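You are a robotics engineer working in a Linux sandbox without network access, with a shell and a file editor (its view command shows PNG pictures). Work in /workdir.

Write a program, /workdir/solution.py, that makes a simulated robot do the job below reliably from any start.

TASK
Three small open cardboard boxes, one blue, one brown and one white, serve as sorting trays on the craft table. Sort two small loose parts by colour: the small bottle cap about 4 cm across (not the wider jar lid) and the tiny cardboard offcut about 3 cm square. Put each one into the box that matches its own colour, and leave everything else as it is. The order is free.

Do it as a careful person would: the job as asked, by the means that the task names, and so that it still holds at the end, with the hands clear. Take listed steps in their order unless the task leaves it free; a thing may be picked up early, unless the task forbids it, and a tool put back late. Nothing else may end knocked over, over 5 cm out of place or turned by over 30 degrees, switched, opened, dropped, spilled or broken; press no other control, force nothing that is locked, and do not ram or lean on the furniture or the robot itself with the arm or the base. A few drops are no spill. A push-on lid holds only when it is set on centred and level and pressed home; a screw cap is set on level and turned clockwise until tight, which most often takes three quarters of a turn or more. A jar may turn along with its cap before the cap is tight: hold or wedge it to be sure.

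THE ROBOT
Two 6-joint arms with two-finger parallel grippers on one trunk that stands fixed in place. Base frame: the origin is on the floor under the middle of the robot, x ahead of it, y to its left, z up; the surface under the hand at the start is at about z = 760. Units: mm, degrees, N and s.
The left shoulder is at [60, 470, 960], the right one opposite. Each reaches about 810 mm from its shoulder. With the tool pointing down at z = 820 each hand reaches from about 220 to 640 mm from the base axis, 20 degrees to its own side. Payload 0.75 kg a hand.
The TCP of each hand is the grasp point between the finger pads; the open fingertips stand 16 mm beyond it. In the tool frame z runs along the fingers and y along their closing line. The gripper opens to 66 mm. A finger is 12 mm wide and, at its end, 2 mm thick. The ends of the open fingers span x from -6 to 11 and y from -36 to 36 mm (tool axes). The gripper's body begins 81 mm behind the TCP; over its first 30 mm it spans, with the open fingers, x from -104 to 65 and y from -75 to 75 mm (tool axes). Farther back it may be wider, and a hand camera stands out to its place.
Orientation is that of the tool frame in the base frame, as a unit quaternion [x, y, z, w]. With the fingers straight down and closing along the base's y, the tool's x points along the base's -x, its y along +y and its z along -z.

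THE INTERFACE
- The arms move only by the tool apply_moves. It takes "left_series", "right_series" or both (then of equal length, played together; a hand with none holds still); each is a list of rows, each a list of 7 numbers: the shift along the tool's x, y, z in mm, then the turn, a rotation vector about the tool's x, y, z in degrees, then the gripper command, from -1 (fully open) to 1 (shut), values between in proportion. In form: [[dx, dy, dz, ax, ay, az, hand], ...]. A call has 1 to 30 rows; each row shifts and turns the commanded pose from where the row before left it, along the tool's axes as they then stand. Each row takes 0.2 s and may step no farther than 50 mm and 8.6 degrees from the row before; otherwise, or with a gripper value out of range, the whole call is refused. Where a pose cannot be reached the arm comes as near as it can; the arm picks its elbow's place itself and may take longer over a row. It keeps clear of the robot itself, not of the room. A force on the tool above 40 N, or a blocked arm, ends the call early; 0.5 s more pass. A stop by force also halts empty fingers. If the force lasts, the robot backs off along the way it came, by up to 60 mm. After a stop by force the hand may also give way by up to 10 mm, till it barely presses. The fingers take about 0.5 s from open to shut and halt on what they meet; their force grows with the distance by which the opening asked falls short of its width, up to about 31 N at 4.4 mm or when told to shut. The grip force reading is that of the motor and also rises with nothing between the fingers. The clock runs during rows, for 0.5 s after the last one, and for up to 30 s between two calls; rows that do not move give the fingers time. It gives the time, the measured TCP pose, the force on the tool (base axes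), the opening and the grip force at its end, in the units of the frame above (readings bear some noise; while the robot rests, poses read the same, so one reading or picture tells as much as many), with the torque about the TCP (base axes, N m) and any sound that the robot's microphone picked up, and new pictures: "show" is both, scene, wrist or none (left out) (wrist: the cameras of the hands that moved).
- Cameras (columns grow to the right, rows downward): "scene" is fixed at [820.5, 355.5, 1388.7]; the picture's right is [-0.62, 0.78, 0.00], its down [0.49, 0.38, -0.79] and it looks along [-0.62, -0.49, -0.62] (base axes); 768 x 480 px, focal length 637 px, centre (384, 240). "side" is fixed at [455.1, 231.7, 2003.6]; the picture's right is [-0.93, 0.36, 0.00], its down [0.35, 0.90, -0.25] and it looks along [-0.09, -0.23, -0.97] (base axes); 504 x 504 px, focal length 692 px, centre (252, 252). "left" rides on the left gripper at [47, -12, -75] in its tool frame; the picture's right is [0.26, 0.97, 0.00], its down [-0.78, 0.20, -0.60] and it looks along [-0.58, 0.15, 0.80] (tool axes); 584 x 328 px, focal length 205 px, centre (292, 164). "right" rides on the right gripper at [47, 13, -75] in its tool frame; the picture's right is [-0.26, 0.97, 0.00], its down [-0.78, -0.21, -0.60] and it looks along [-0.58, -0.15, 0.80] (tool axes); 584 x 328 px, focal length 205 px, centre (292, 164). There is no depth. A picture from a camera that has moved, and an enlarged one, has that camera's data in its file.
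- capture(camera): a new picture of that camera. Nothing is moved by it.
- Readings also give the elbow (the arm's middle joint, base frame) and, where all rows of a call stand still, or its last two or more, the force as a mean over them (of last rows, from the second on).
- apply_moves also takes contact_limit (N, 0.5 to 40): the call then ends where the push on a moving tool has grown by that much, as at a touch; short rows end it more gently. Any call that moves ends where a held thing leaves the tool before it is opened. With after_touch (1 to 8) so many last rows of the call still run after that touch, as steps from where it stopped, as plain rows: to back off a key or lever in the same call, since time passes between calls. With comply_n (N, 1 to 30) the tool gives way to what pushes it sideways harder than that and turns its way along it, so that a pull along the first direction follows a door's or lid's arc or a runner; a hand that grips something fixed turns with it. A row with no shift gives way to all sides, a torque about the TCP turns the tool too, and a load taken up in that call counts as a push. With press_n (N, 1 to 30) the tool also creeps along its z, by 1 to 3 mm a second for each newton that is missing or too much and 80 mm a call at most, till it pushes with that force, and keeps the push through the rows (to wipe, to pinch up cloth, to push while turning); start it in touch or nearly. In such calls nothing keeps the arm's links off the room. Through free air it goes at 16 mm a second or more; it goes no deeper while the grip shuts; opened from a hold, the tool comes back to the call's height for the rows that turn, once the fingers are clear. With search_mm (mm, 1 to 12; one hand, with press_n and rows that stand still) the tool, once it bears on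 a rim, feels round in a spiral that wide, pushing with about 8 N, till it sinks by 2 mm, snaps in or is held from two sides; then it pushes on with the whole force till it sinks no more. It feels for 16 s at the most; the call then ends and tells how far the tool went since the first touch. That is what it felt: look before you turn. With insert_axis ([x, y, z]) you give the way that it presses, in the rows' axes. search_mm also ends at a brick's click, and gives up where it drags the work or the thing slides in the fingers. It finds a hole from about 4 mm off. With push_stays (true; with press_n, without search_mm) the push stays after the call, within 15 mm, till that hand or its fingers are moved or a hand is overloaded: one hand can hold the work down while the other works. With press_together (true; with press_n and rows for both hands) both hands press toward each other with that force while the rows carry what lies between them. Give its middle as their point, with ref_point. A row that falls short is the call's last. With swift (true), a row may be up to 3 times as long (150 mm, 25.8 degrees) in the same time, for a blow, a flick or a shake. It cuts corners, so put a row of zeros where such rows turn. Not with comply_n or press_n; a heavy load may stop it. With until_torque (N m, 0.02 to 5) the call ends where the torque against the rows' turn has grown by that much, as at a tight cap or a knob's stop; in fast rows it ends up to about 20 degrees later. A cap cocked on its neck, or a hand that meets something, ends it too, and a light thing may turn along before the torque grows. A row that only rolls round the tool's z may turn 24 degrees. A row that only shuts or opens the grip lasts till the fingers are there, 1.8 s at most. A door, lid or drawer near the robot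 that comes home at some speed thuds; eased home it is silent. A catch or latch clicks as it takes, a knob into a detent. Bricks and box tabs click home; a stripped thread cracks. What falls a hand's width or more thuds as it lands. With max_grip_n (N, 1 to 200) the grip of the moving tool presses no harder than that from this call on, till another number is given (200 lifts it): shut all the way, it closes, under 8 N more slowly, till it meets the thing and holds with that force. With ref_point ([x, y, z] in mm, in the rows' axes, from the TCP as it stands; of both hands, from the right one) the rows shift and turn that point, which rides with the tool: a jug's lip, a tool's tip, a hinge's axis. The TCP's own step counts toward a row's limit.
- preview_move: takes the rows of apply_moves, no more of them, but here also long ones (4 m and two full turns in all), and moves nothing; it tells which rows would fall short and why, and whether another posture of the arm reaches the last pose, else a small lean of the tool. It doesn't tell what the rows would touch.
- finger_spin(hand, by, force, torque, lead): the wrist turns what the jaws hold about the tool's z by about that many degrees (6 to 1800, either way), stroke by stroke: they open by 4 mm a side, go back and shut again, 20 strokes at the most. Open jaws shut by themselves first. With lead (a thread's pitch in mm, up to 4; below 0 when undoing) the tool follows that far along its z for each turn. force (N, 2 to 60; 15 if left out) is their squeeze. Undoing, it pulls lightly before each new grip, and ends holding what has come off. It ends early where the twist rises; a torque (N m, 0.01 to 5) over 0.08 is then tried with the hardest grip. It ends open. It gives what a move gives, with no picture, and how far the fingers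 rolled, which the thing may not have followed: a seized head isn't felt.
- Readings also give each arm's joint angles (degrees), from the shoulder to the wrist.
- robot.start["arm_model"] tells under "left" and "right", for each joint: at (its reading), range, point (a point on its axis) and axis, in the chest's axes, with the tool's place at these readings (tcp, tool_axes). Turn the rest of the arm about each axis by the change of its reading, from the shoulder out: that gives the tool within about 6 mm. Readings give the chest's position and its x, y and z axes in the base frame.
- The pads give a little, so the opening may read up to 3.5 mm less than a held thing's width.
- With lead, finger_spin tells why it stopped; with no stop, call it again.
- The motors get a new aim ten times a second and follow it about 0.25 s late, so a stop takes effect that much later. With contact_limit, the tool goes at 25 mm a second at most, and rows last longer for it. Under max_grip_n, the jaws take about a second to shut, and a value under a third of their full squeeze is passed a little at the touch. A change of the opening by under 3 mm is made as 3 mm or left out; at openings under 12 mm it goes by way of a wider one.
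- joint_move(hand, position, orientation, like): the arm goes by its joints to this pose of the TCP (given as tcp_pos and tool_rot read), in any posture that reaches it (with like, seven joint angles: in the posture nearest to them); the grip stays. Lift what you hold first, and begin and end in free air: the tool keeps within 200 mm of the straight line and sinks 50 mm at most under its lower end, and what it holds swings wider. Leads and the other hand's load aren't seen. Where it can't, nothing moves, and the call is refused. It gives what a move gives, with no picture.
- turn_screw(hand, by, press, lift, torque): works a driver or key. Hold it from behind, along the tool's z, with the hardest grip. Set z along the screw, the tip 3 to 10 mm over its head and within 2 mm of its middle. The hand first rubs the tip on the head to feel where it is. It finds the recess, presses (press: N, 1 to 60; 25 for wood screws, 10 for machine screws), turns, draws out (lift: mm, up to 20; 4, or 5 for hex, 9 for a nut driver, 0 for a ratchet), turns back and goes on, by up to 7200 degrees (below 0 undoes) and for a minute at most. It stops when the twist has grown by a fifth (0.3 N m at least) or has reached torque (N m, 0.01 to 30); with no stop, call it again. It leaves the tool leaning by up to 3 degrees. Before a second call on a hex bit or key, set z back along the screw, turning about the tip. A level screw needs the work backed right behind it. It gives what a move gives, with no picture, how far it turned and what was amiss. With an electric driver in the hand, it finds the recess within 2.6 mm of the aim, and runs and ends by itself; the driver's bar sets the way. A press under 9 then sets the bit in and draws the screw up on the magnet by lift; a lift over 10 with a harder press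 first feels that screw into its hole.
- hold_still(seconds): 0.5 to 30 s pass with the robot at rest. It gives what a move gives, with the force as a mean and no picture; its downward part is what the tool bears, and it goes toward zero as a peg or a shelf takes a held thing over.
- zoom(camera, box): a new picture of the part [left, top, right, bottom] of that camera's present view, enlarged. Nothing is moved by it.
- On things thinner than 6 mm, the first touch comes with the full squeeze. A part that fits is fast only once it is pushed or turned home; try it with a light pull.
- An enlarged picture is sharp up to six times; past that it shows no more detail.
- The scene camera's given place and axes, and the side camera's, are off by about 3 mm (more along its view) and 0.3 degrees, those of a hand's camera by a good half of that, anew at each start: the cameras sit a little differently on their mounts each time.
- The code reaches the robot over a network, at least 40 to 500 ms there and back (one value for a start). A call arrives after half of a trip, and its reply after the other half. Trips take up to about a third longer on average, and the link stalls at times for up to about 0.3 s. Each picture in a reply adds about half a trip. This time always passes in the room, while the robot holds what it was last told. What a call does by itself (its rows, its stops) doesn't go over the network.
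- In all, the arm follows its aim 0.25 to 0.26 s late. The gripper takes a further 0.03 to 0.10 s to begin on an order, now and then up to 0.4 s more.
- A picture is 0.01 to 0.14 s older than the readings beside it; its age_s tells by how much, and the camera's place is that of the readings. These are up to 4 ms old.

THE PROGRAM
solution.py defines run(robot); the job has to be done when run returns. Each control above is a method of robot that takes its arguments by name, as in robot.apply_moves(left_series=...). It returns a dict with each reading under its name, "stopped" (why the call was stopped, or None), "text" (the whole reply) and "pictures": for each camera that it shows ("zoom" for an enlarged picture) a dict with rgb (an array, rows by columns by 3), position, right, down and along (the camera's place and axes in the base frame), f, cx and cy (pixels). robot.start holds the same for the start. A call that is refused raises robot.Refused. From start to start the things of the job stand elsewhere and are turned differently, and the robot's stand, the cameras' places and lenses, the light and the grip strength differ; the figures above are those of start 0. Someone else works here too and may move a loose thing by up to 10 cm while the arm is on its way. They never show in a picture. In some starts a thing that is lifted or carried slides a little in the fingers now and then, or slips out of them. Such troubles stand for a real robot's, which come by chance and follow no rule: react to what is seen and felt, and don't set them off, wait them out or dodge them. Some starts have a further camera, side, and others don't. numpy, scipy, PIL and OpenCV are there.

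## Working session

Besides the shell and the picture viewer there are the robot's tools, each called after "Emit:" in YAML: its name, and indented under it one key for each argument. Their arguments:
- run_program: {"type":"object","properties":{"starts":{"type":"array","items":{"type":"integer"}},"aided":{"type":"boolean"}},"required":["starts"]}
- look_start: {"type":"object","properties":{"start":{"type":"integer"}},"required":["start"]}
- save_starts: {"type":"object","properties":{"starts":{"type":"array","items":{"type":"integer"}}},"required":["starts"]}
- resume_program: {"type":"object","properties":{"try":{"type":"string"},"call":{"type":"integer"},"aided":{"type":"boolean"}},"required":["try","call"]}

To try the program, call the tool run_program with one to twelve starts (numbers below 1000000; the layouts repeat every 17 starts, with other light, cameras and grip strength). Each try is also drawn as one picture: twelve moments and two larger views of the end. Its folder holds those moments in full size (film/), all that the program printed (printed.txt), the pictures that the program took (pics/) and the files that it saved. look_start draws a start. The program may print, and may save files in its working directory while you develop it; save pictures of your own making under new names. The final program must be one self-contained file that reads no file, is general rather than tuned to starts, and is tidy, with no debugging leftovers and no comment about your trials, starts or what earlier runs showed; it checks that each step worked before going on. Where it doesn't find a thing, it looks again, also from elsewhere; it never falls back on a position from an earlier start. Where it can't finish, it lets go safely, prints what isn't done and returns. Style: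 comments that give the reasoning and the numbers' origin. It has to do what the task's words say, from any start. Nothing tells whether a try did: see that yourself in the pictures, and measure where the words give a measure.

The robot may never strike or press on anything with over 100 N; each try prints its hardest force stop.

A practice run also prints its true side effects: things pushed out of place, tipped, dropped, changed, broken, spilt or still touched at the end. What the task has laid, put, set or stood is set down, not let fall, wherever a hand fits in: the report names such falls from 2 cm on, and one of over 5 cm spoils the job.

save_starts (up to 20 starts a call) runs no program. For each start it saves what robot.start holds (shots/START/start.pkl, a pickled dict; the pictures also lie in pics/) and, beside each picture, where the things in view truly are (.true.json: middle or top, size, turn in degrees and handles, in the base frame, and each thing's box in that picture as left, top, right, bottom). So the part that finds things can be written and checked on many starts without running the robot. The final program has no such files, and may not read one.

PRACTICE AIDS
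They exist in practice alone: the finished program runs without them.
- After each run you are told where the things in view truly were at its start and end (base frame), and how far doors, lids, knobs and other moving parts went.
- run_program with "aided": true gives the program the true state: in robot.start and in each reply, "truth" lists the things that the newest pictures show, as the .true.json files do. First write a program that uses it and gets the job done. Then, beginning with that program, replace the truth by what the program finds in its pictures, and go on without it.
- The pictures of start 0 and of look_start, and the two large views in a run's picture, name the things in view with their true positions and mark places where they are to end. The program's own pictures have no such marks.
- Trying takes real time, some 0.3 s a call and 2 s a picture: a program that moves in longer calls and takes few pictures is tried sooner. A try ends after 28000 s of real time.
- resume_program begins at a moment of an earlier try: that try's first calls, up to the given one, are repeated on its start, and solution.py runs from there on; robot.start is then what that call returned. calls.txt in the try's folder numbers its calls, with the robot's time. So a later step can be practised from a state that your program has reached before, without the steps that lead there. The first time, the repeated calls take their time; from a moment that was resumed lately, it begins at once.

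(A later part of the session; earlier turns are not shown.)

```bash
cd /workdir; mkdir -p dev; cat > dev/util.py <<'E'
import pickle,json,numpy as np,cv2
def load(i): return pickle.load(open(f'/workdir/shots/{i}/start.pkl','rb'))
def truth(i):
    out={}
    for c in ['scene','side','left','right']:
        try: t=json.load(open(f'/workdir/shots/{i}/pics/000_{c}.true.json'))
        except Exception: continue
        for o in t['things']:
            n=o['name']
            if n=='lid': n='cap' if o['size'][0]<50 else 'jarlid'
            out[n]=o
    return out
E
python3 -c "
import sys; sys.path.insert(0,'dev')
from util import *
for i in range(17):
    t=truth(i); s=load(i)
    print(i,[ (t[n]['centre'][:2],t[n]['yaw']) for n in ['cap','cardboard offcut','blue cardboard box','brown cardboard box','white cardboard box']], t.get('jarlid',{}).get('centre'), list(s['pictures']), s['pictures']['scene']['position'],s['pictures']['scene']['f'])
ims=[load(i)['pictures']['scene']['rgb'] for i in range(17)]
for k in range(3):
    sel=ims[k*6:k*6+6]
    while len(sel)<6: sel.append(np.zeros_like(ims[0]))
    m=np.vstack([np.hstack(sel[j:j+2]) for j in (0,2,4)])
    cv2.imwrite(f'dev/m{k}.png',m[...,::-1])
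"
```

```text
0 [([370.0, -150.0], -90.0), ([401.0, 4.0], 73.0), ([543.0, -20.0], -86.0), ([496.0, 107.0], -105.0), ([470.0, -300.0], -90.0)] None ['scene', 'right', 'left', 'side'] [ 820.5  355.5 1388.7] 637.3
1 [([320.0, -100.0], -90.0), ([424.0, -25.0], -99.0), ([537.0, -152.0], 103.0), ([433.0, 166.0], -88.0), ([420.0, -250.0], -90.0)] [535.0, 385.0, 767.0] ['scene', 'right', 'left', 'side'] [ 907.1  404.1 1360.7] 659.4
2 [([320.0, -50.0], -90.0), ([295.0, 64.0], 133.0), ([481.0, -50.0], -69.0), ([470.0, 157.0], 157.0), ([420.0, -200.0], -90.0)] None ['scene', 'right', 'left', 'side'] [ 845.2 -336.6 1332.5] 579.1
3 [([320.0, -100.0], -90.0), ([344.0, 115.0], 32.0), ([457.0, -98.0], -67.0), ([425.0, 101.0], -103.0), ([420.0, -250.0], -90.0)] None ['scene', 'right', 'left', 'side'] [ 820.7 -194.4 1451.9] 555.8
4 [([370.0, -150.0], -90.0), ([286.0, 120.0], -58.0), ([478.0, -104.0], -61.0), ([458.0, 73.0], 111.0), ([470.0, -300.0], -90.0)] None ['scene', 'right', 'left', 'side'] [ 565.4 -547.1 1442. ] 620.3
5 [([320.0, 0.0], -90.0), ([249.0, 109.0], 45.0), ([417.0, -9.0], 48.0), ([417.0, 159.0], 94.0), ([420.0, -150.0], -90.0)] None ['scene', 'right', 'left', 'side'] [-166.8  526.3 1381.1] 659.4
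6 [([370.0, -150.0], -90.0), ([344.0, 90.0], -95.0), ([409.0, -37.0], -45.0), ([452.0, 147.0], 168.0), ([470.0, -300.0], -90.0)] [585.0, 335.0, 767.0] ['scene', 'right', 'left', 'side'] [ 789.8 -284.4 1397.2] 607.5
7 [([370.0, -50.0], -90.0), ([341.0, 123.0], 177.0), ([468.0, -56.0], -128.0), ([482.0, 103.0], 147.0), ([470.0, -200.0], -90.0)] None ['scene', 'right', 'left', 'side'] [ 871.6  195.2 1406.6] 611.5
8 [([420.0, -100.0], -90.0), ([325.0, 167.0], 80.0), ([520.0, -84.0], -77.0), ([552.0, 54.0], -149.0), ([520.0, -250.0], -90.0)] None ['scene', 'right', 'left', 'side'] [ 657.1  548.1 1404.6] 659.4
9 [([370.0, -150.0], -90.0), ([415.0, 129.0], 6.0), ([502.0, -97.0], 163.0), ([433.0, 54.0], -102.0), ([470.0, -300.0], -90.0)] [585.0, 335.0, 767.0] ['scene', 'right', 'left', 'side'] [ 883.9  654.6 1634.3] 659.4
10 [([320.0, -100.0], -90.0), ([290.0, 115.0], 94.0), ([469.0, -85.0], 72.0), ([412.0, 53.0], -117.0), ([420.0, -250.0], -90.0)] [535.0, 385.0, 767.0] ['scene', 'right', 'left', 'side'] [1013.2 -122.9 1776.6] 659.4
11 [([420.0, -100.0], -90.0), ([365.0, 65.0], -8.0), ([525.0, -72.0], 130.0), ([495.0, 71.0], 165.0), ([520.0, -250.0], -90.0)] [635.0, 385.0, 767.0] ['scene', 'right', 'left', 'side'] [ 656.6  539.1 1381.5] 659.4
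12 [([370.0, -100.0], -90.0), ([407.0, 24.0], -55.0), ([472.0, -108.0], -1.0), ([377.0, 122.0], 136.0), ([470.0, -250.0], -90.0)] [585.0, 385.0, 767.0] ['scene', 'right', 'left', 'side'] [ 750.3  -44.5 1545.8] 567.3
13 [([370.0, -150.0], -90.0), ([305.0, -45.0], -23.0), ([436.0, -27.0], 71.0), ([415.0, 126.0], 137.0), ([470.0, -300.0], -90.0)] [585.0, 335.0, 767.0] ['scene', 'right', 'left', 'side'] [ -96.3 -332.9 1476.1] 659.4
14 [([420.0, -100.0], -90.0), ([373.0, 104.0], -117.0), ([520.0, -37.0], 14.0), ([458.0, 96.0], -13.0), ([520.0, -250.0], -90.0)] [635.0, 385.0, 767.0] ['scene', 'right', 'left', 'side'] [ 773.5  -22.4 1547.9] 580.2
15 [([320.0, -100.0], -90.0), ([395.0, 10.0], 91.0), ([484.0, -71.0], -88.0), ([461.0, 150.0], -67.0), ([420.0, -250.0], -90.0)] [535.0, 385.0, 767.0] ['scene', 'right', 'left', 'side'] [ 821.8 -129.9 1471.3] 567.6
16 [([370.0, -150.0], -90.0), ([282.0, 92.0], -133.0), ([415.0, -48.0], -37.0), ([464.0, 124.0], 107.0), ([470.0, -300.0], -90.0)] [585.0, 335.0, 767.0] ['scene', 'right', 'left', 'side'] [ 769.9 -391.7 1311.9] 611.4
```

View /workdir/dev/m0.png

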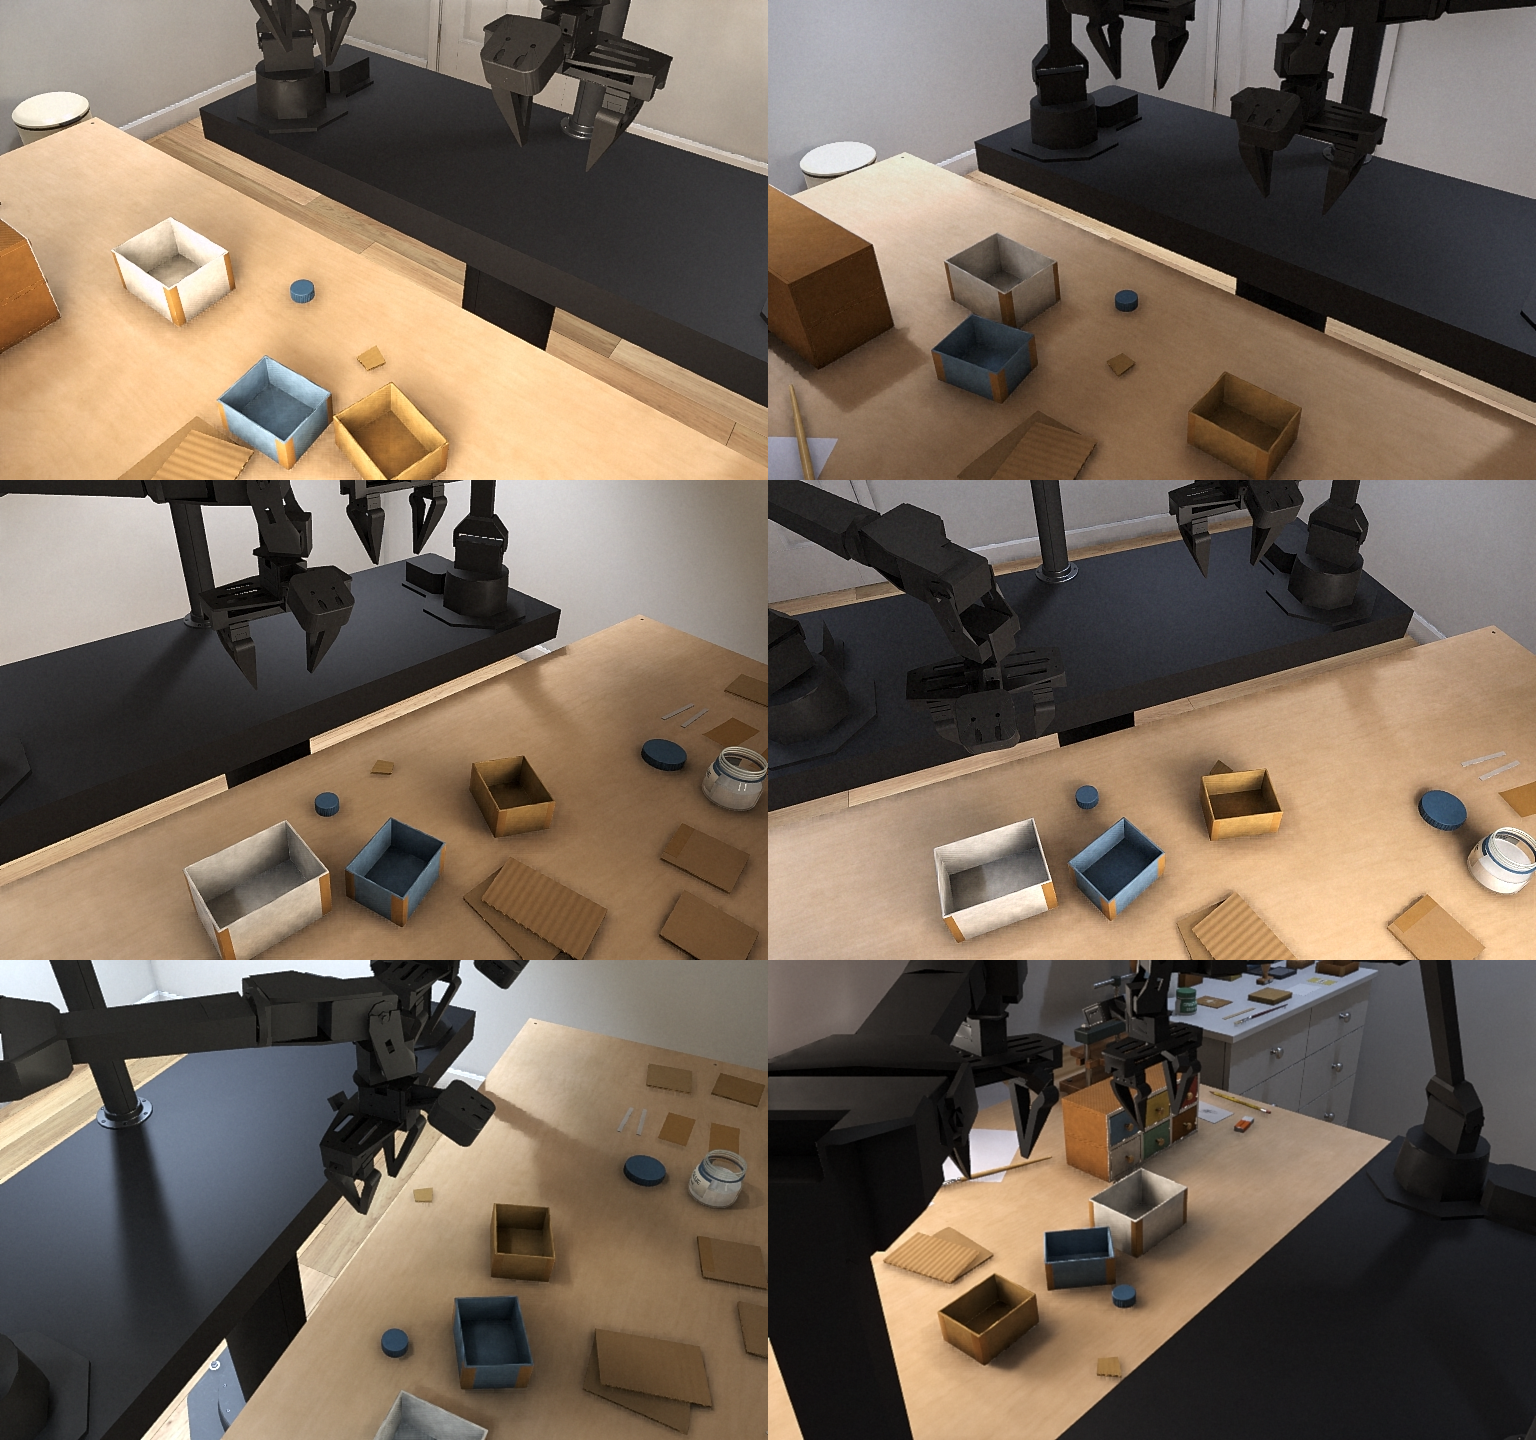

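View /workdir/dev/m1.png

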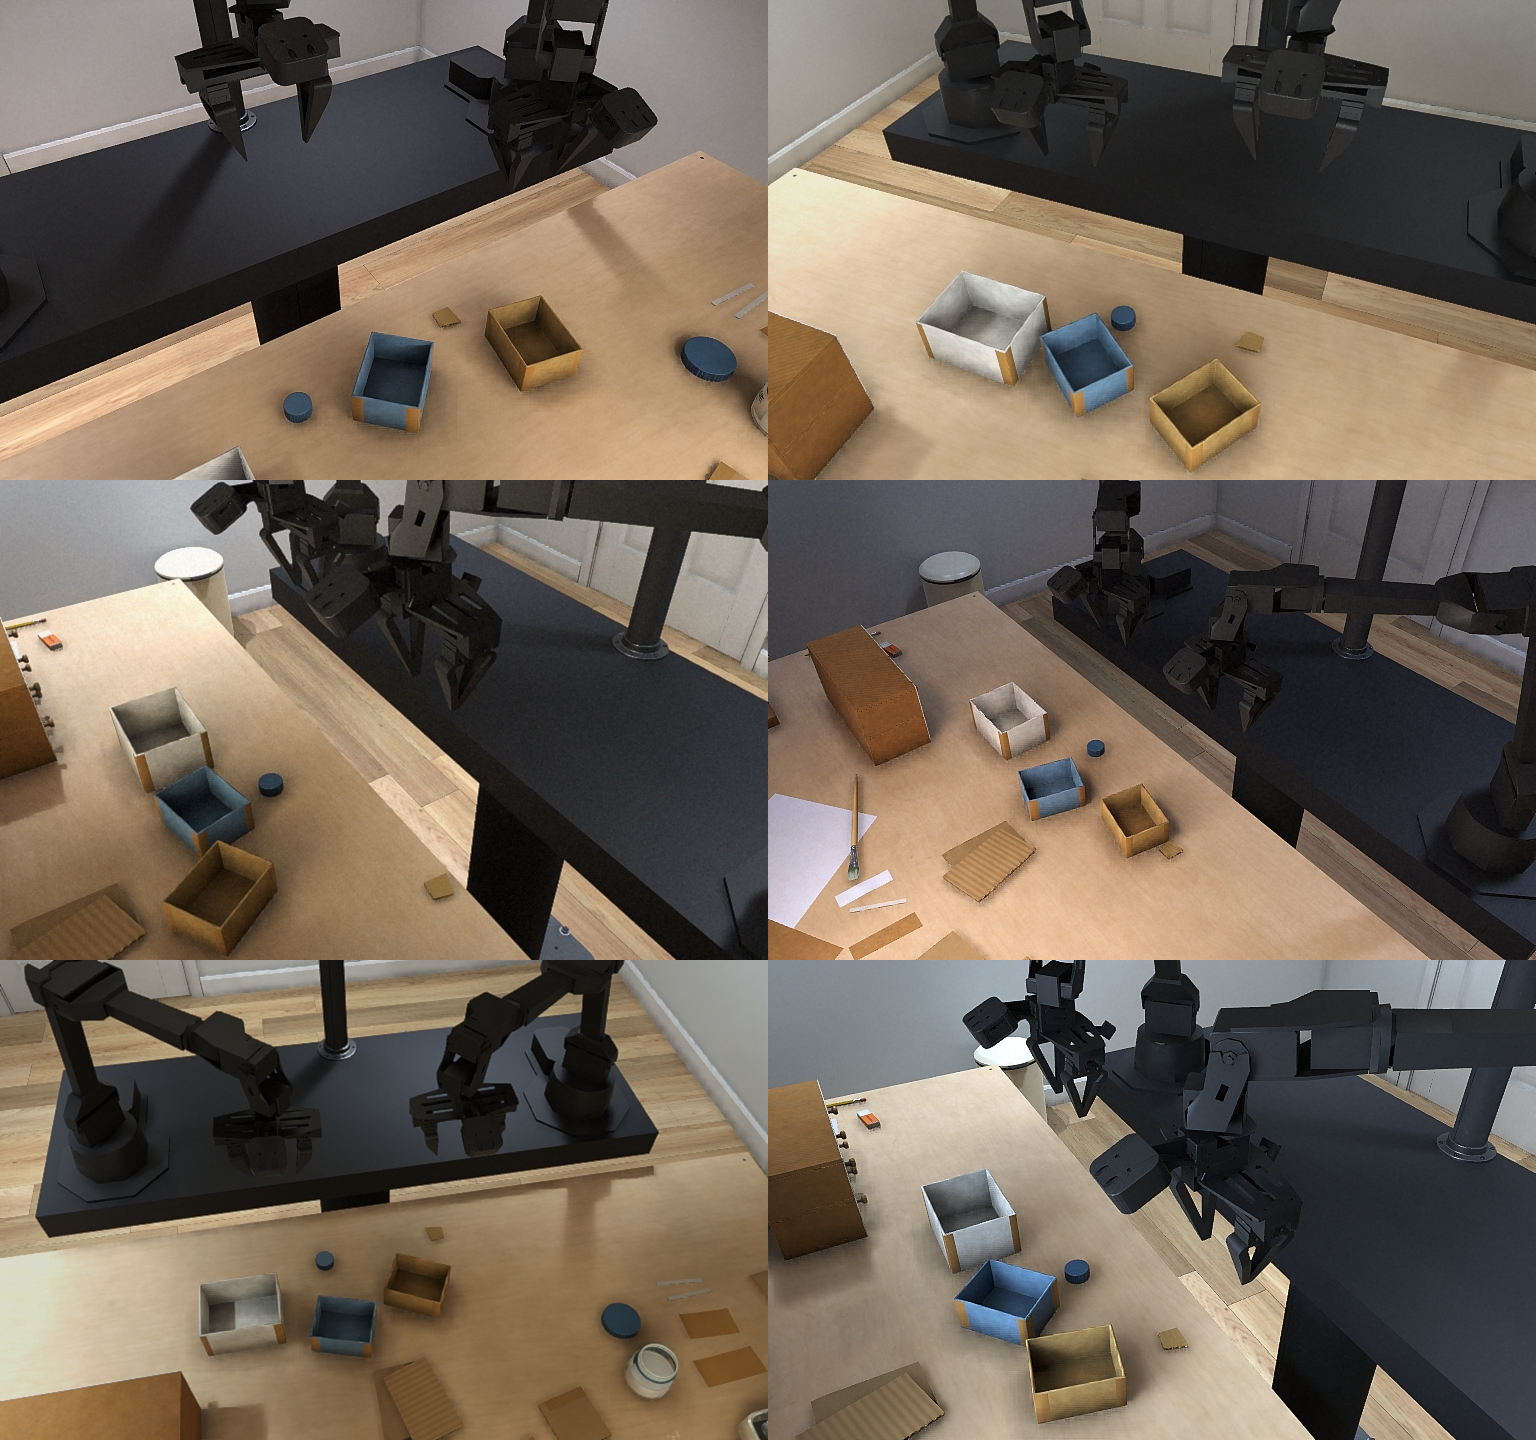

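View /workdir/dev/m2.png

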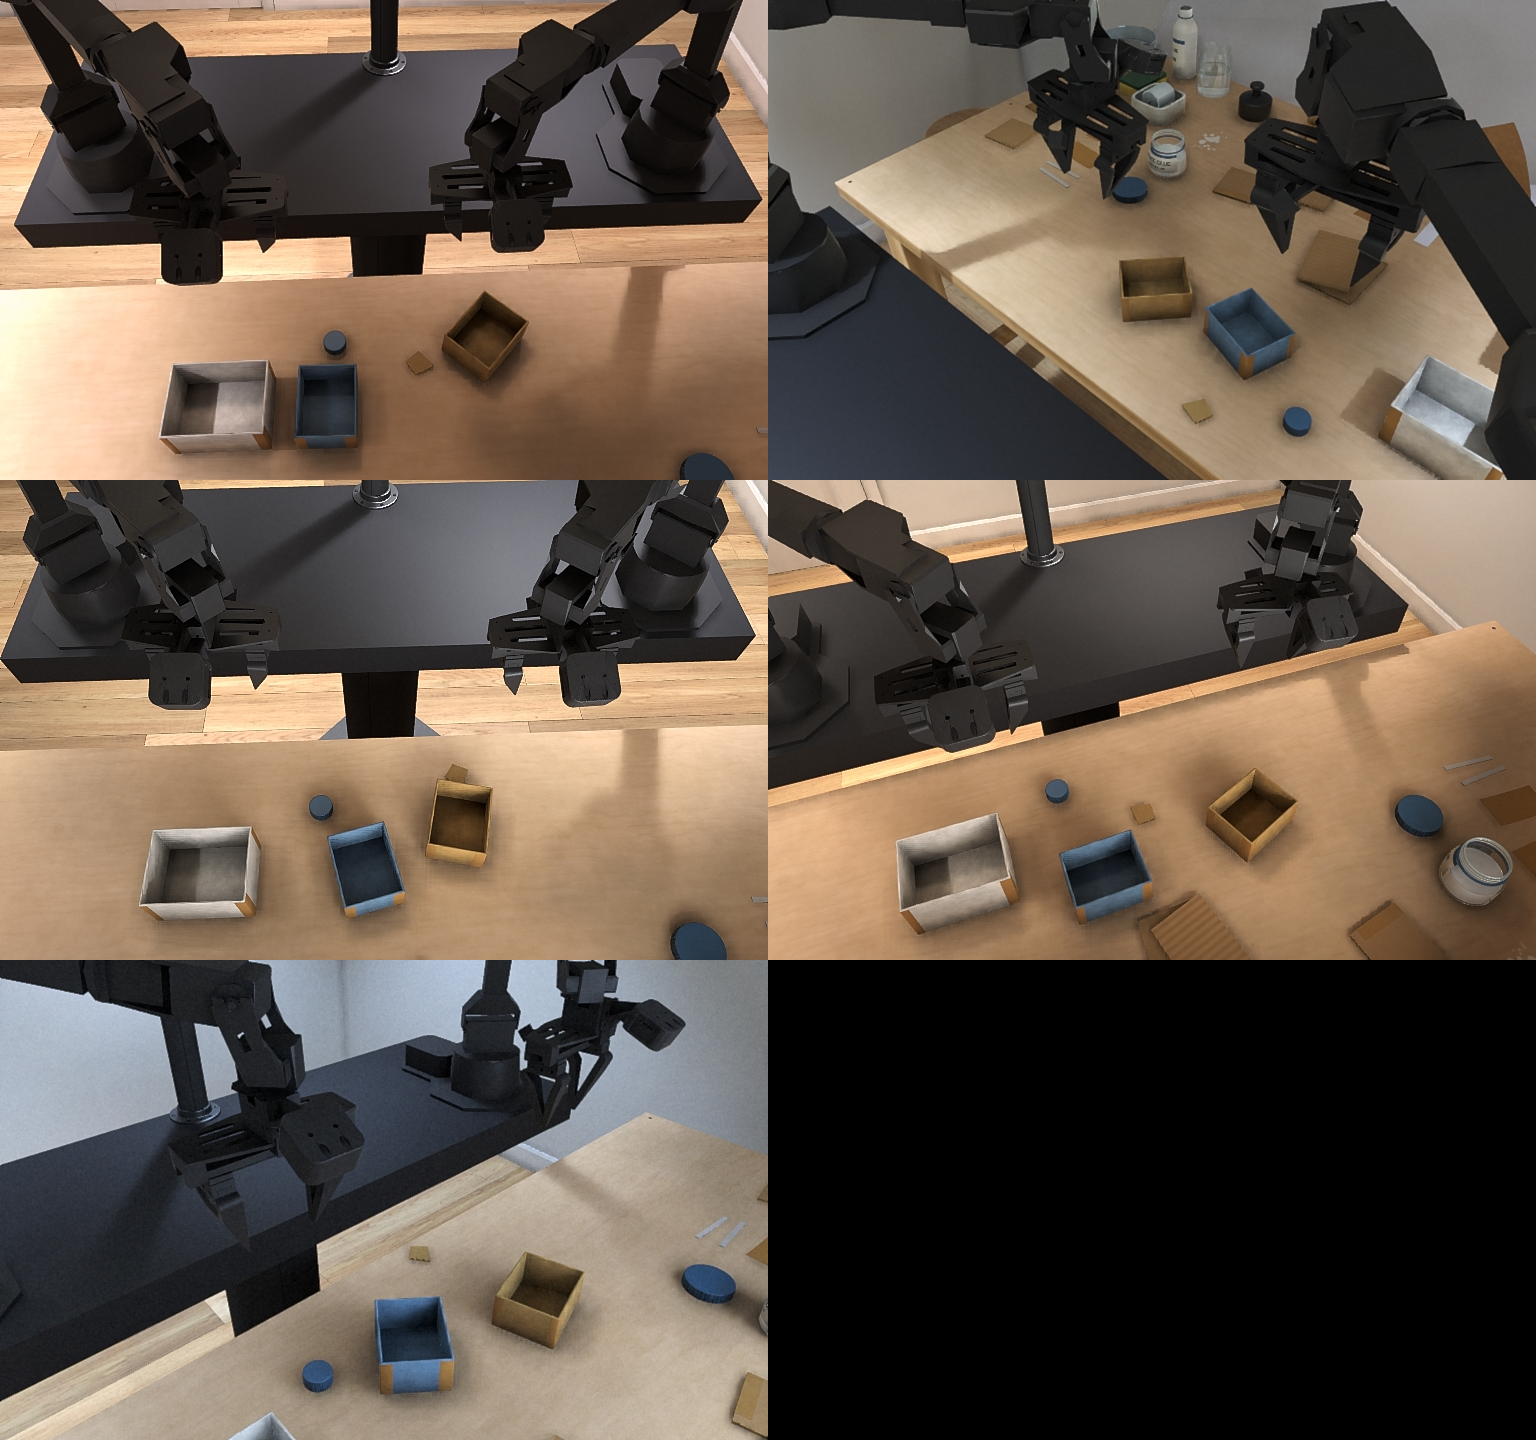

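Emit:
save_starts:
  starts: [17,18,19,20,21,22,23,24,25,26,27,28,29,30,31,32,33,1003,2009,3014]

```text
shots/17: start.pkl, pics/000_scene.true.json, pics/000_right.true.json, pics/000_left.true.json, pics/000_side.true.json
shots/18: start.pkl, pics/000_scene.true.json, pics/000_right.true.json, pics/000_left.true.json, pics/000_side.true.json
shots/19: start.pkl, pics/000_scene.true.json, pics/000_right.true.json, pics/000_left.true.json, pics/000_side.true.json
shots/20: start.pkl, pics/000_scene.true.json, pics/000_right.true.json, pics/000_left.true.json, pics/000_side.true.json
shots/21: start.pkl, pics/000_scene.true.json, pics/000_right.true.json, pics/000_left.true.json, pics/000_side.true.json
shots/22: start.pkl, pics/000_scene.true.json, pics/000_right.true.json, pics/000_left.true.json, pics/000_side.true.json
shots/23: start.pkl, pics/000_scene.true.json, pics/000_right.true.json, pics/000_left.true.json, pics/000_side.true.json
shots/24: start.pkl, pics/000_scene.true.json, pics/000_right.true.json, pics/000_left.true.json, pics/000_side.true.json
shots/25: start.pkl, pics/000_scene.true.json, pics/000_right.true.json, pics/000_left.true.json, pics/000_side.true.json
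shots/26: start.pkl, pics/000_scene.true.json, pics/000_right.true.json, pics/000_left.true.json, pics/000_side.true.json
shots/27: start.pkl, pics/000_scene.true.json, pics/000_right.true.json, pics/000_left.true.json, pics/000_side.true.json
shots/28: start.pkl, pics/000_scene.true.json, pics/000_right.true.json, pics/000_left.true.json, pics/000_side.true.json
shots/29: start.pkl, pics/000_scene.true.json, pics/000_right.true.json, pics/000_left.true.json, pics/000_side.true.json
shots/30: start.pkl, pics/000_scene.true.json, pics/000_right.true.json, pics/000_left.true.json, pics/000_side.true.json
shots/31: start.pkl, pics/000_scene.true.json, pics/000_right.true.json, pics/000_left.true.json, pics/000_side.true.json
shots/32: start.pkl, pics/000_scene.true.json, pics/000_right.true.json, pics/000_left.true.json, pics/000_side.true.json
shots/33: start.pkl, pics/000_scene.true.json, pics/000_right.true.json, pics/000_left.true.json, pics/000_side.true.json
shots/1003: start.pkl, pics/000_scene.true.json, pics/000_right.true.json, pics/000_left.true.json, pics/000_side.true.json
shots/2009: start.pkl, pics/000_scene.true.json, pics/000_right.true.json, pics/000_left.true.json, pics/000_side.true.json
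shots/3014: start.pkl, pics/000_scene.true.json, pics/000_right.true.json, pics/000_left.true.json, pics/000_side.true.json
```

```bash
cd /workdir; python3 -c "
import sys; sys.path.insert(0,'dev')
from util import *
ims=[np.hstack([load(i)['pictures'][c]['rgb'] for c in ('right','left')]) for i in (1,3,5,9)]
cv2.imwrite('dev/m0.png',np.vstack(ims)[...,::-1])
for i in list(range(17,34))+[1003,2009,3014]:
    t=truth(i); s=load(i)
    print(i,i%17,[ (t[n]['centre'][:2],t[n]['yaw']) if n in t else None for n in ['cap','cardboard offcut','blue cardboard box','brown cardboard box','white cardboard box']], t['cap']['size'],t['cap']['centre'][2], len(s['pictures']), s['pictures']['scene']['position'],s['pictures']['scene']['f'],s['pictures']['left']['f'])
"
```

```text
17 0 [([370.0, -150.0], -90.0), ([401.0, 4.0], 73.0), ([543.0, -20.0], -86.0), ([496.0, 107.0], -105.0), ([470.0, -300.0], -90.0)] [34.0, 34.0, 16.0] 768.0 4 [ 936.3 -128.5 1376. ] 579.3 204.6
18 1 [([320.0, -100.0], -90.0), ([424.0, -25.0], -99.0), ([537.0, -152.0], 103.0), ([433.0, 166.0], -88.0), ([420.0, -250.0], -90.0)] [34.0, 34.0, 16.0] 768.0 4 [ 666.9 -546.8 1445.9] 512.8 204.6
19 2 [([320.0, -50.0], -90.0), ([295.0, 64.0], 133.0), ([481.0, -50.0], -69.0), ([470.0, 157.0], 157.0), ([420.0, -200.0], -90.0)] [34.0, 34.0, 16.0] 768.0 4 [ 842.    18.8 1497.1] 608.5 204.6
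20 3 [([320.0, -100.0], -90.0), ([344.0, 115.0], 32.0), ([457.0, -98.0], -67.0), ([425.0, 101.0], -103.0), ([420.0, -250.0], -90.0)] [34.0, 34.0, 16.0] 768.0 4 [ 828.6 -119.2 1472.6] 579.8 204.6
21 4 [([370.0, -150.0], -90.0), ([286.0, 120.0], -58.0), ([478.0, -104.0], -61.0), ([458.0, 73.0], 111.0), ([470.0, -300.0], -90.0)] [34.0, 34.0, 16.0] 768.0 4 [ 663.3  240.8 1581.6] 659.4 204.6
22 5 [([320.0, 0.0], -90.0), ([249.0, 109.0], 45.0), ([417.0, -9.0], 48.0), ([417.0, 159.0], 94.0), ([420.0, -150.0], -90.0)] [34.0, 34.0, 16.0] 768.0 4 [ 644.4 -285.8 1491.8] 600.5 204.6
23 6 [([370.0, -150.0], -90.0), ([344.0, 90.0], -95.0), ([409.0, -37.0], -45.0), ([452.0, 147.0], 168.0), ([470.0, -300.0], -90.0)] [34.0, 34.0, 16.0] 768.0 4 [ 757.2 -453.7 1805.9] 659.4 204.6
24 7 [([370.0, -50.0], -90.0), ([341.0, 123.0], 177.0), ([468.0, -56.0], -128.0), ([482.0, 103.0], 147.0), ([470.0, -200.0], -90.0)] [34.0, 34.0, 16.0] 768.0 4 [ 772.9  251.1 1490.8] 622.2 204.6
25 8 [([420.0, -100.0], -90.0), ([325.0, 167.0], 80.0), ([520.0, -84.0], -77.0), ([552.0, 54.0], -149.0), ([520.0, -250.0], -90.0)] [34.0, 34.0, 16.0] 768.0 4 [ 960.2  149.3 1387.5] 639.3 204.6
26 9 [([370.0, -150.0], -90.0), ([415.0, 129.0], 6.0), ([502.0, -97.0], 163.0), ([433.0, 54.0], -102.0), ([470.0, -300.0], -90.0)] [34.0, 34.0, 16.0] 768.0 4 [ 877.  -253.8 1411.1] 549.6 204.6
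27 10 [([320.0, -100.0], -90.0), ([290.0, 115.0], 94.0), ([469.0, -85.0], 72.0), ([412.0, 53.0], -117.0), ([420.0, -250.0], -90.0)] [34.0, 34.0, 16.0] 768.0 4 [ 636.  -426.4 1478.7] 589.2 204.6
28 11 [([420.0, -100.0], -90.0), ([365.0, 65.0], -8.0), ([525.0, -72.0], 130.0), ([495.0, 71.0], 165.0), ([520.0, -250.0], -90.0)] [34.0, 34.0, 16.0] 768.0 4 [ 799.9 -426.2 1398.5] 580.9 204.6
29 12 [([370.0, -100.0], -90.0), ([407.0, 24.0], -55.0), ([472.0, -108.0], -1.0), ([377.0, 122.0], 136.0), ([470.0, -250.0], -90.0)] [34.0, 34.0, 16.0] 768.0 4 [ 837.5 -275.3 1405.8] 582.8 204.6
30 13 [([370.0, -150.0], -90.0), ([305.0, -45.0], -23.0), ([436.0, -27.0], 71.0), ([415.0, 126.0], 137.0), ([470.0, -300.0], -90.0)] [34.0, 34.0, 16.0] 768.0 4 [ 785.9  223.7 1421.2] 642.0 204.6
31 14 [([420.0, -100.0], -90.0), ([373.0, 104.0], -117.0), ([520.0, -37.0], 14.0), ([458.0, 96.0], -13.0), ([520.0, -250.0], -90.0)] [34.0, 34.0, 16.0] 768.0 4 [ 860.1 -121.6 1466. ] 589.1 204.6
32 15 [([320.0, -100.0], -90.0), ([395.0, 10.0], 91.0), ([484.0, -71.0], -88.0), ([461.0, 150.0], -67.0), ([420.0, -250.0], -90.0)] [34.0, 34.0, 16.0] 768.0 4 [ -95.2 -462.9 1375.3] 648.0 204.6
33 16 [([370.0, -150.0], -90.0), ([282.0, 92.0], -133.0), ([415.0, -48.0], -37.0), ([464.0, 124.0], 107.0), ([470.0, -300.0], -90.0)] [34.0, 34.0, 16.0] 768.0 4 [ 742.7  -69.5 1517.7] 594.6 204.6
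1003 0 [([370.0, -150.0], -90.0), ([401.0, 4.0], 73.0), ([543.0, -20.0], -86.0), ([496.0, 107.0], -105.0), ([470.0, -300.0], -90.0)] [34.0, 34.0, 16.0] 768.0 4 [ 286.   527.4 1454.3] 659.4 204.6
2009 3 [([320.0, -100.0], -90.0), ([344.0, 115.0], 32.0), ([457.0, -98.0], -67.0), ([425.0, 101.0], -103.0), ([420.0, -250.0], -90.0)] [34.0, 34.0, 16.0] 768.0 4 [ 752.9   26.1 1557.4] 641.8 204.6
3014 5 [([320.0, 0.0], -90.0), ([249.0, 109.0], 45.0), ([417.0, -9.0], 48.0), ([417.0, 159.0], 94.0), ([420.0, -150.0], -90.0)] [34.0, 34.0, 16.0] 768.0 4 [ 714.7   64.1 1564.7] 592.9 204.6
```

View /workdir/dev/m0.png

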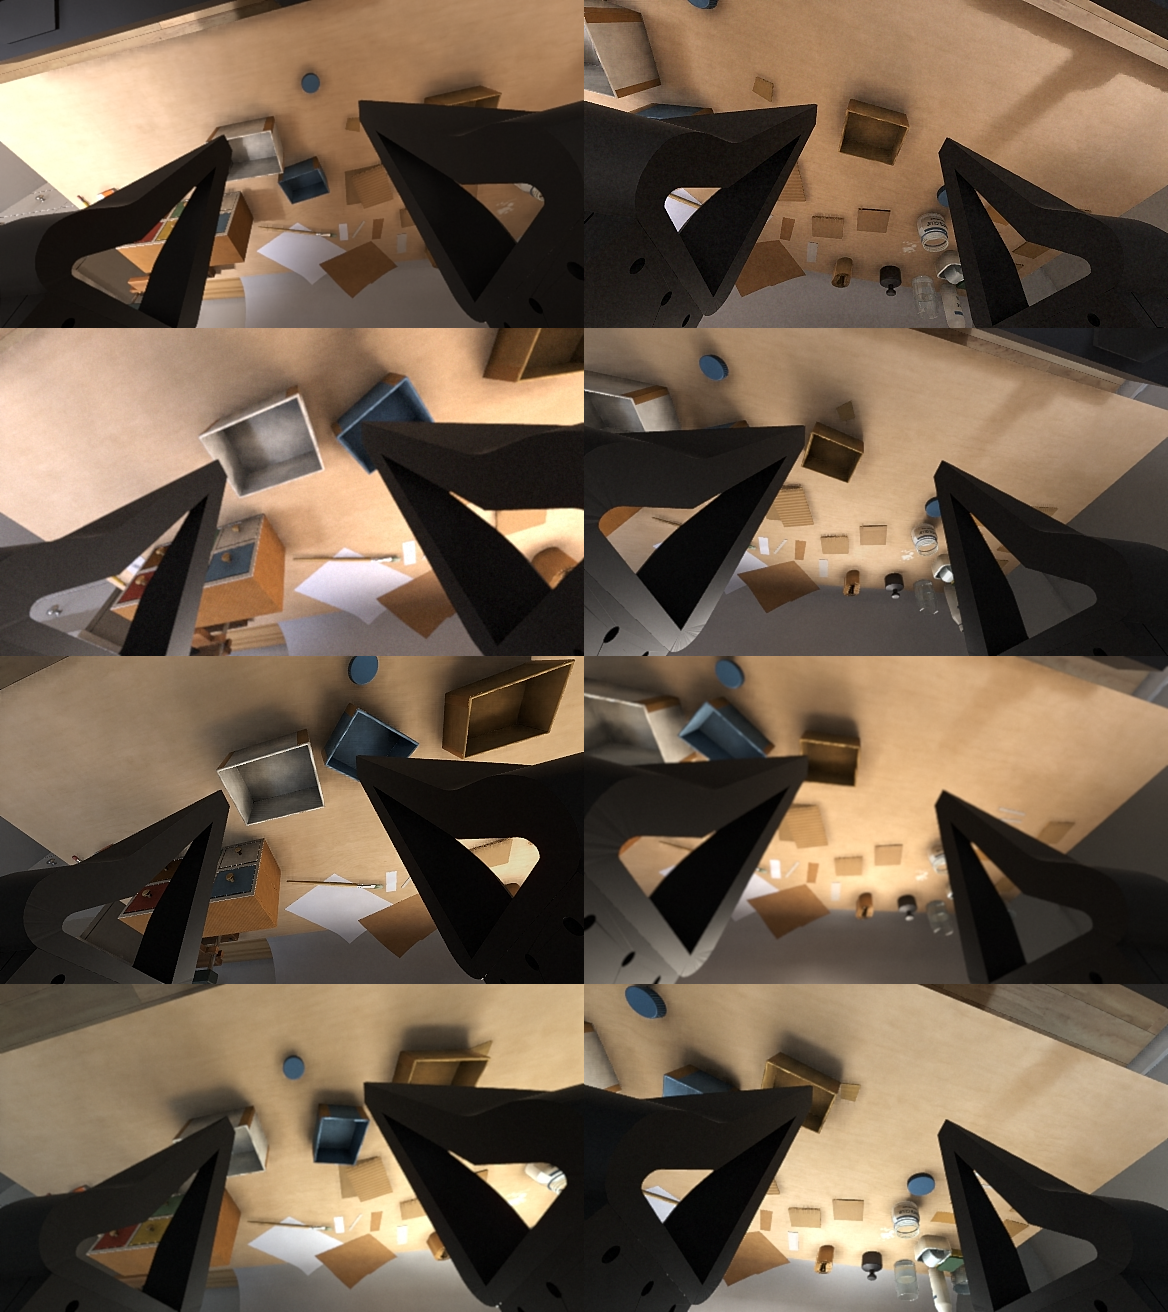

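```bash
cd /workdir; cat >> dev/util.py <<'E'
def proj(p,X):
    d=np.asarray(X,float)-p['position']
    z=d@p['along']
    return np.stack([p['cx']+p['f']*(d@p['right'])/z,p['cy']+p['f']*(d@p['down'])/z],-1)
def corners(o):
    c=np.array(o['centre']);s=np.array(o['size'])/2;a=np.radians(o['yaw'])
    R=np.array([[np.cos(a),-np.sin(a),0],[np.sin(a),np.cos(a),0],[0,0,1]])
    return np.array([c+R@(s*[i,j,k]) for k in(-1,1) for i,j in((-1,-1),(1,-1),(1,1),(-1,1))])
ED=[(0,1),(1,2),(2,3),(3,0),(4,5),(5,6),(6,7),(7,4),(0,4),(1,5),(2,6),(3,7)]
def draw(p,t,scale=1,names=('cap','cardboard offcut','blue cardboard box','brown cardboard box','white cardboard box')):
    im=cv2.resize(p['rgb'],None,fx=scale,fy=scale,interpolation=cv2.INTER_CUBIC)
    for n in names:
        if n not in t: continue
        u=proj(p,corners(t[n]))*scale
        for a,b in ED: cv2.line(im,tuple((u[a]*16).astype(int)),tuple((u[b]*16).astype(int)),(0,255,0),1,cv2.LINE_AA,4)
    return im
E
python3 -c "
import sys; sys.path.insert(0,'dev')
from util import *
ims=[np.hstack([draw(load(i)['pictures'][c],truth(i)) for c in ('right','left')]) for i in (0,3,5,9)]
cv2.imwrite('dev/m0.png',np.vstack(ims)[...,::-1])
ims=[load(i)['pictures']['side']['rgb'] for i in (1,3,5,9,12,14)]
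cv2.imwrite('dev/m1.png',np.vstack([np.hstack(ims[:3]),np.hstack(ims[3:])])[...,::-1])
"
```

```text
(no output)
```

View /workdir/dev/m0.png

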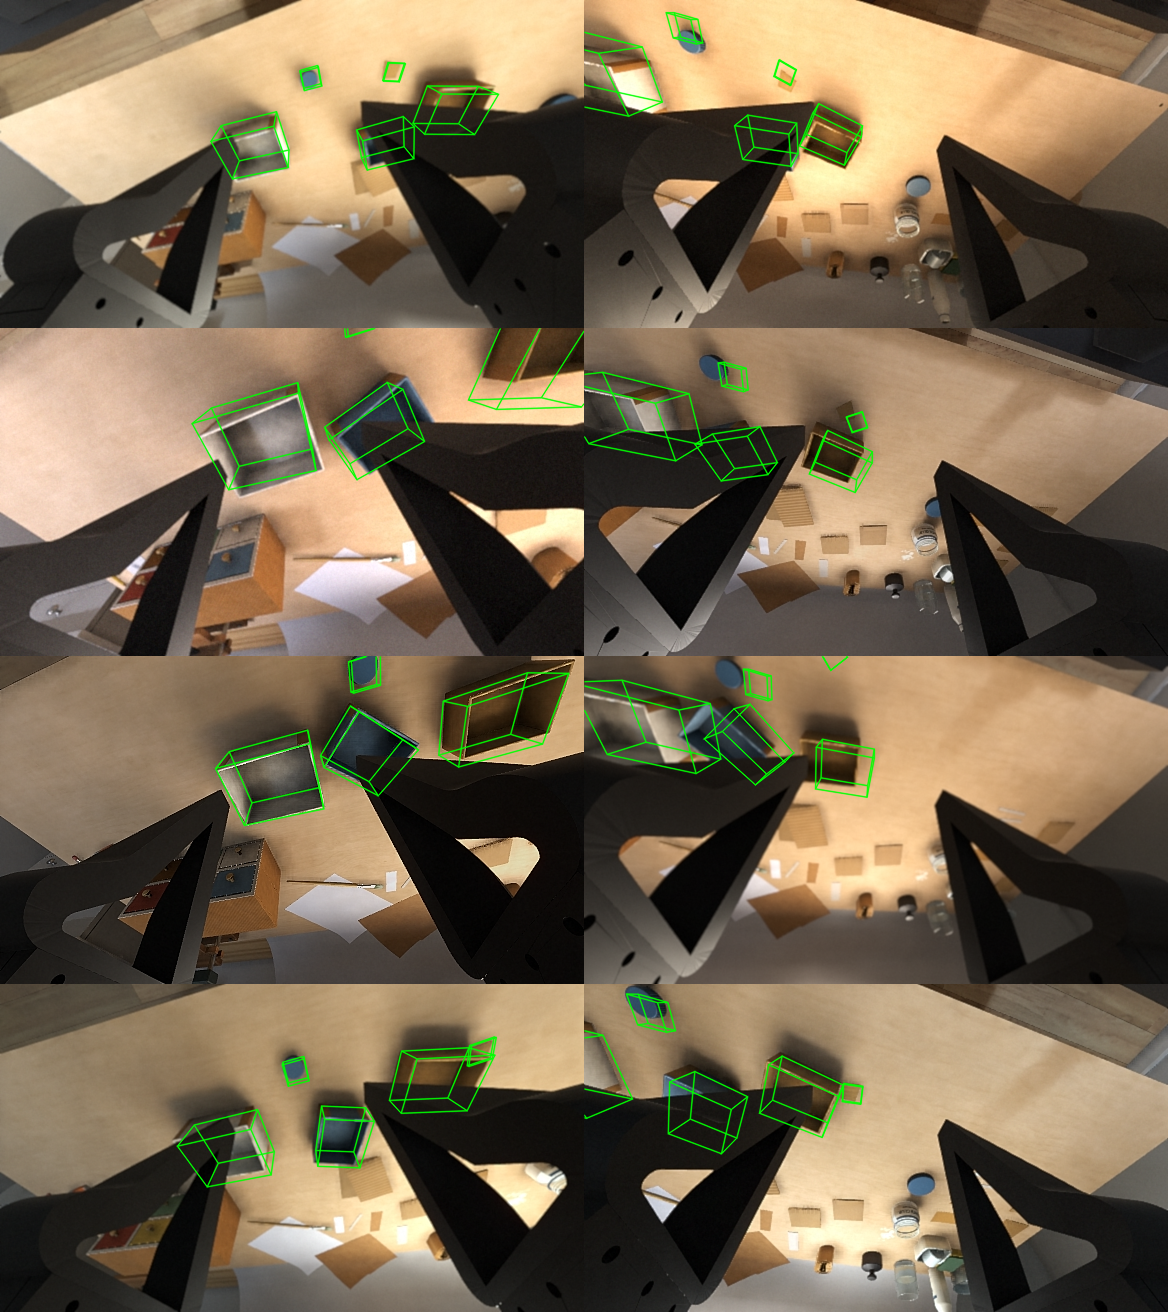

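View /workdir/dev/m1.png

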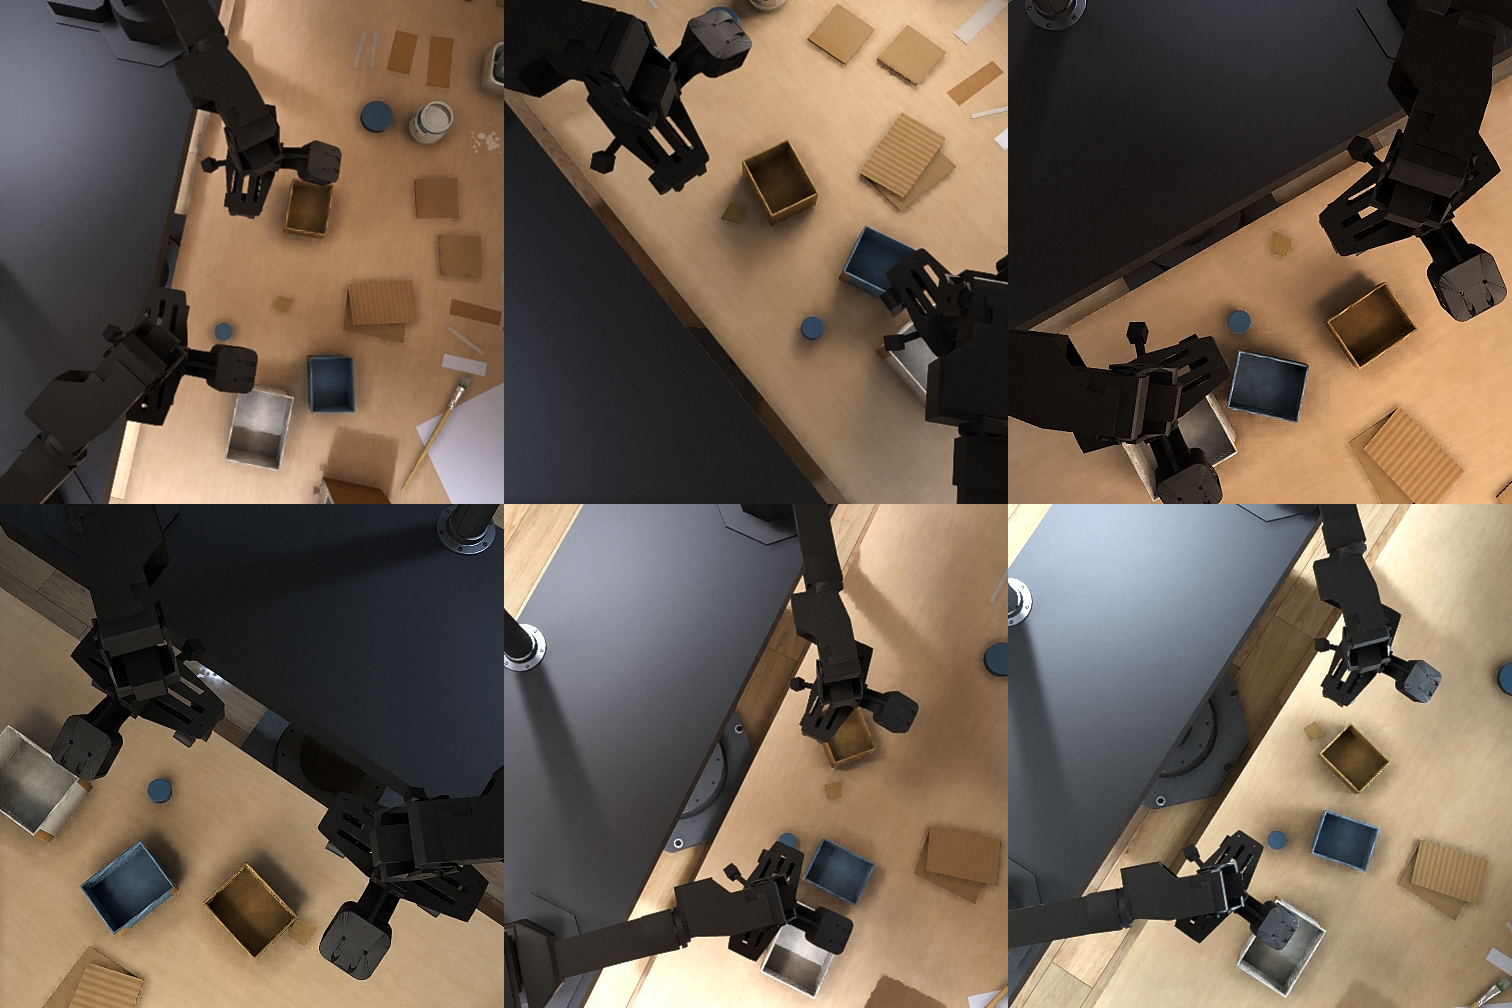

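```bash
cd /workdir; cat > dev/explib.py <<'E'
import numpy as np, pickle, time
from scipy.spatial.transform import Rotation as Rot
LOG=[]
def down(yaw=0):
    return Rot.from_euler('z',yaw,degrees=True).as_matrix()@np.diag([-1.,1,-1])
class A:
    def __init__(s,robot,side):
        s.r=robot;s.side=side;s.last=robot.start;s.g=-1
    def pose(s):
        return np.array(s.last[s.side+'_tcp_pos']),Rot.from_quat(s.last[s.side+'_tool_rot']).as_matrix()
    def go(s,p=None,R=None,g=None,step=30,still=1,tag='',**kw):
        p0,R0=s.pose()
        p=p0 if p is None else np.array(p,float); R=R0 if R is None else R
        if g is not None: s.g=g
        rv=Rot.from_matrix(R0.T@R).as_rotvec(degrees=True)
        n=int(max(1,np.ceil(np.linalg.norm(p-p0)/step),np.ceil(np.linalg.norm(rv)/8)))
        rows=[];Rc=R0
        for i in range(n):
            rows.append(list(Rc.T@(p-p0)/n)+list(rv/n)+[s.g]); Rc=Rc@Rot.from_rotvec(rv/n,degrees=True).as_matrix()
        rows+=[[0]*6+[s.g]]*still
        return s.rows(rows,tag=tag,want=(p,R),**kw)
    def rows(s,rows,tag='',want=None,**kw):
        s.last=s.r.apply_moves(**{s.side+'_series':[[float(x) for x in r] for r in rows]},**kw)
        q,Q=s.pose(); L=s.last
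        e='' if want is None else f'err {np.round(q-want[0],1)} {np.round(Rot.from_matrix(Q@want[1].T).as_rotvec(degrees=True),1)}'
        print(tag,'t',L['time'],'p',q,e,'F',L[s.side+'_wrist_force'],'T',L[s.side+'_ft_torque'],'w',L[s.side+'_width'],L[s.side+'_finger_force'],L['stopped'])
        LOG.append((tag,L)); return L
def keep(tag,L):
    LOG.append((tag,L)); return L
def save():
    pickle.dump(LOG,open('log.pkl','wb'))
def proj(p,X):
    d=np.asarray(X,float)-p['position']
    z=d@p['along']
    return np.stack([p['cx']+p['f']*(d@p['right'])/z,p['cy']+p['f']*(d@p['down'])/z],-1)
def tr(L,name):
    for o in L['truth'] if isinstance(L['truth'],list) else L['truth']['things']:
        if o['name']==name and (name!='lid' or o['size'][0]<50): return o
E
cat dev/explib.py > solution.py; cat >> solution.py <<'E'
def run(robot):
    print(robot.start['truth'])
    keep('start',robot.start)
    l=A(robot,'left'); r=A(robot,'right')
    sc=robot.start['pictures']['scene']
    r.go([300,-330,1100],down(),tag='park')
    print(r.last['text'])
    L=l.go([380,60,930],down(),tag='a',show='both'); print(L['text'])
    l.rows([[0]*6+[-1]]*2,tag='zero')
    l.rows([[0]*6+[-1]]*2,tag='zero')
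    for yaw,g in [(0,-1),(0,-0.2),(0,1),(-90,-0.2),(-90,-1)]:
        l.go([380,60,930],down(yaw),g=g,tag=f'f{yaw}_{g}',still=3,show='wrist')
        u=proj(sc,[380,60,970])
        Z=keep(f'z{yaw}_{g}',robot.zoom(camera='scene',box=[int(u[0]-110),int(u[1]-80),int(u[0]+110),int(u[1]+80)]))
        print(Z['text'], Z['pictures']['zoom']['rgb'].shape, Z['pictures']['zoom']['f'])
    for p in [(330,115,950),(330,115,880),(330,115,840),(300,115,880),(330,115,880),(330,85,880),(330,115,880)]:
        l.go(p,down(),g=-1,tag=f'v{p}',show='wrist')
        Z=keep(f'zw{p}',robot.zoom(camera='left',box=[146,0,438,164]))
    print(Z['text'], Z['pictures']['zoom']['rgb'].shape, Z['pictures']['zoom']['f'])
    Z=keep(f'zfull',robot.zoom(camera='left',box=[0,0,584,328]))
    print(Z['text'], Z['pictures']['zoom']['rgb'].shape, Z['pictures']['zoom']['f'])
    Z=keep(f'zfullscene',robot.zoom(camera='scene',box=[0,0,768,480]))
    print(Z['text'], Z['pictures']['zoom']['rgb'].shape, Z['pictures']['zoom']['f'])
    save()
E
```

```text
(no output)
```

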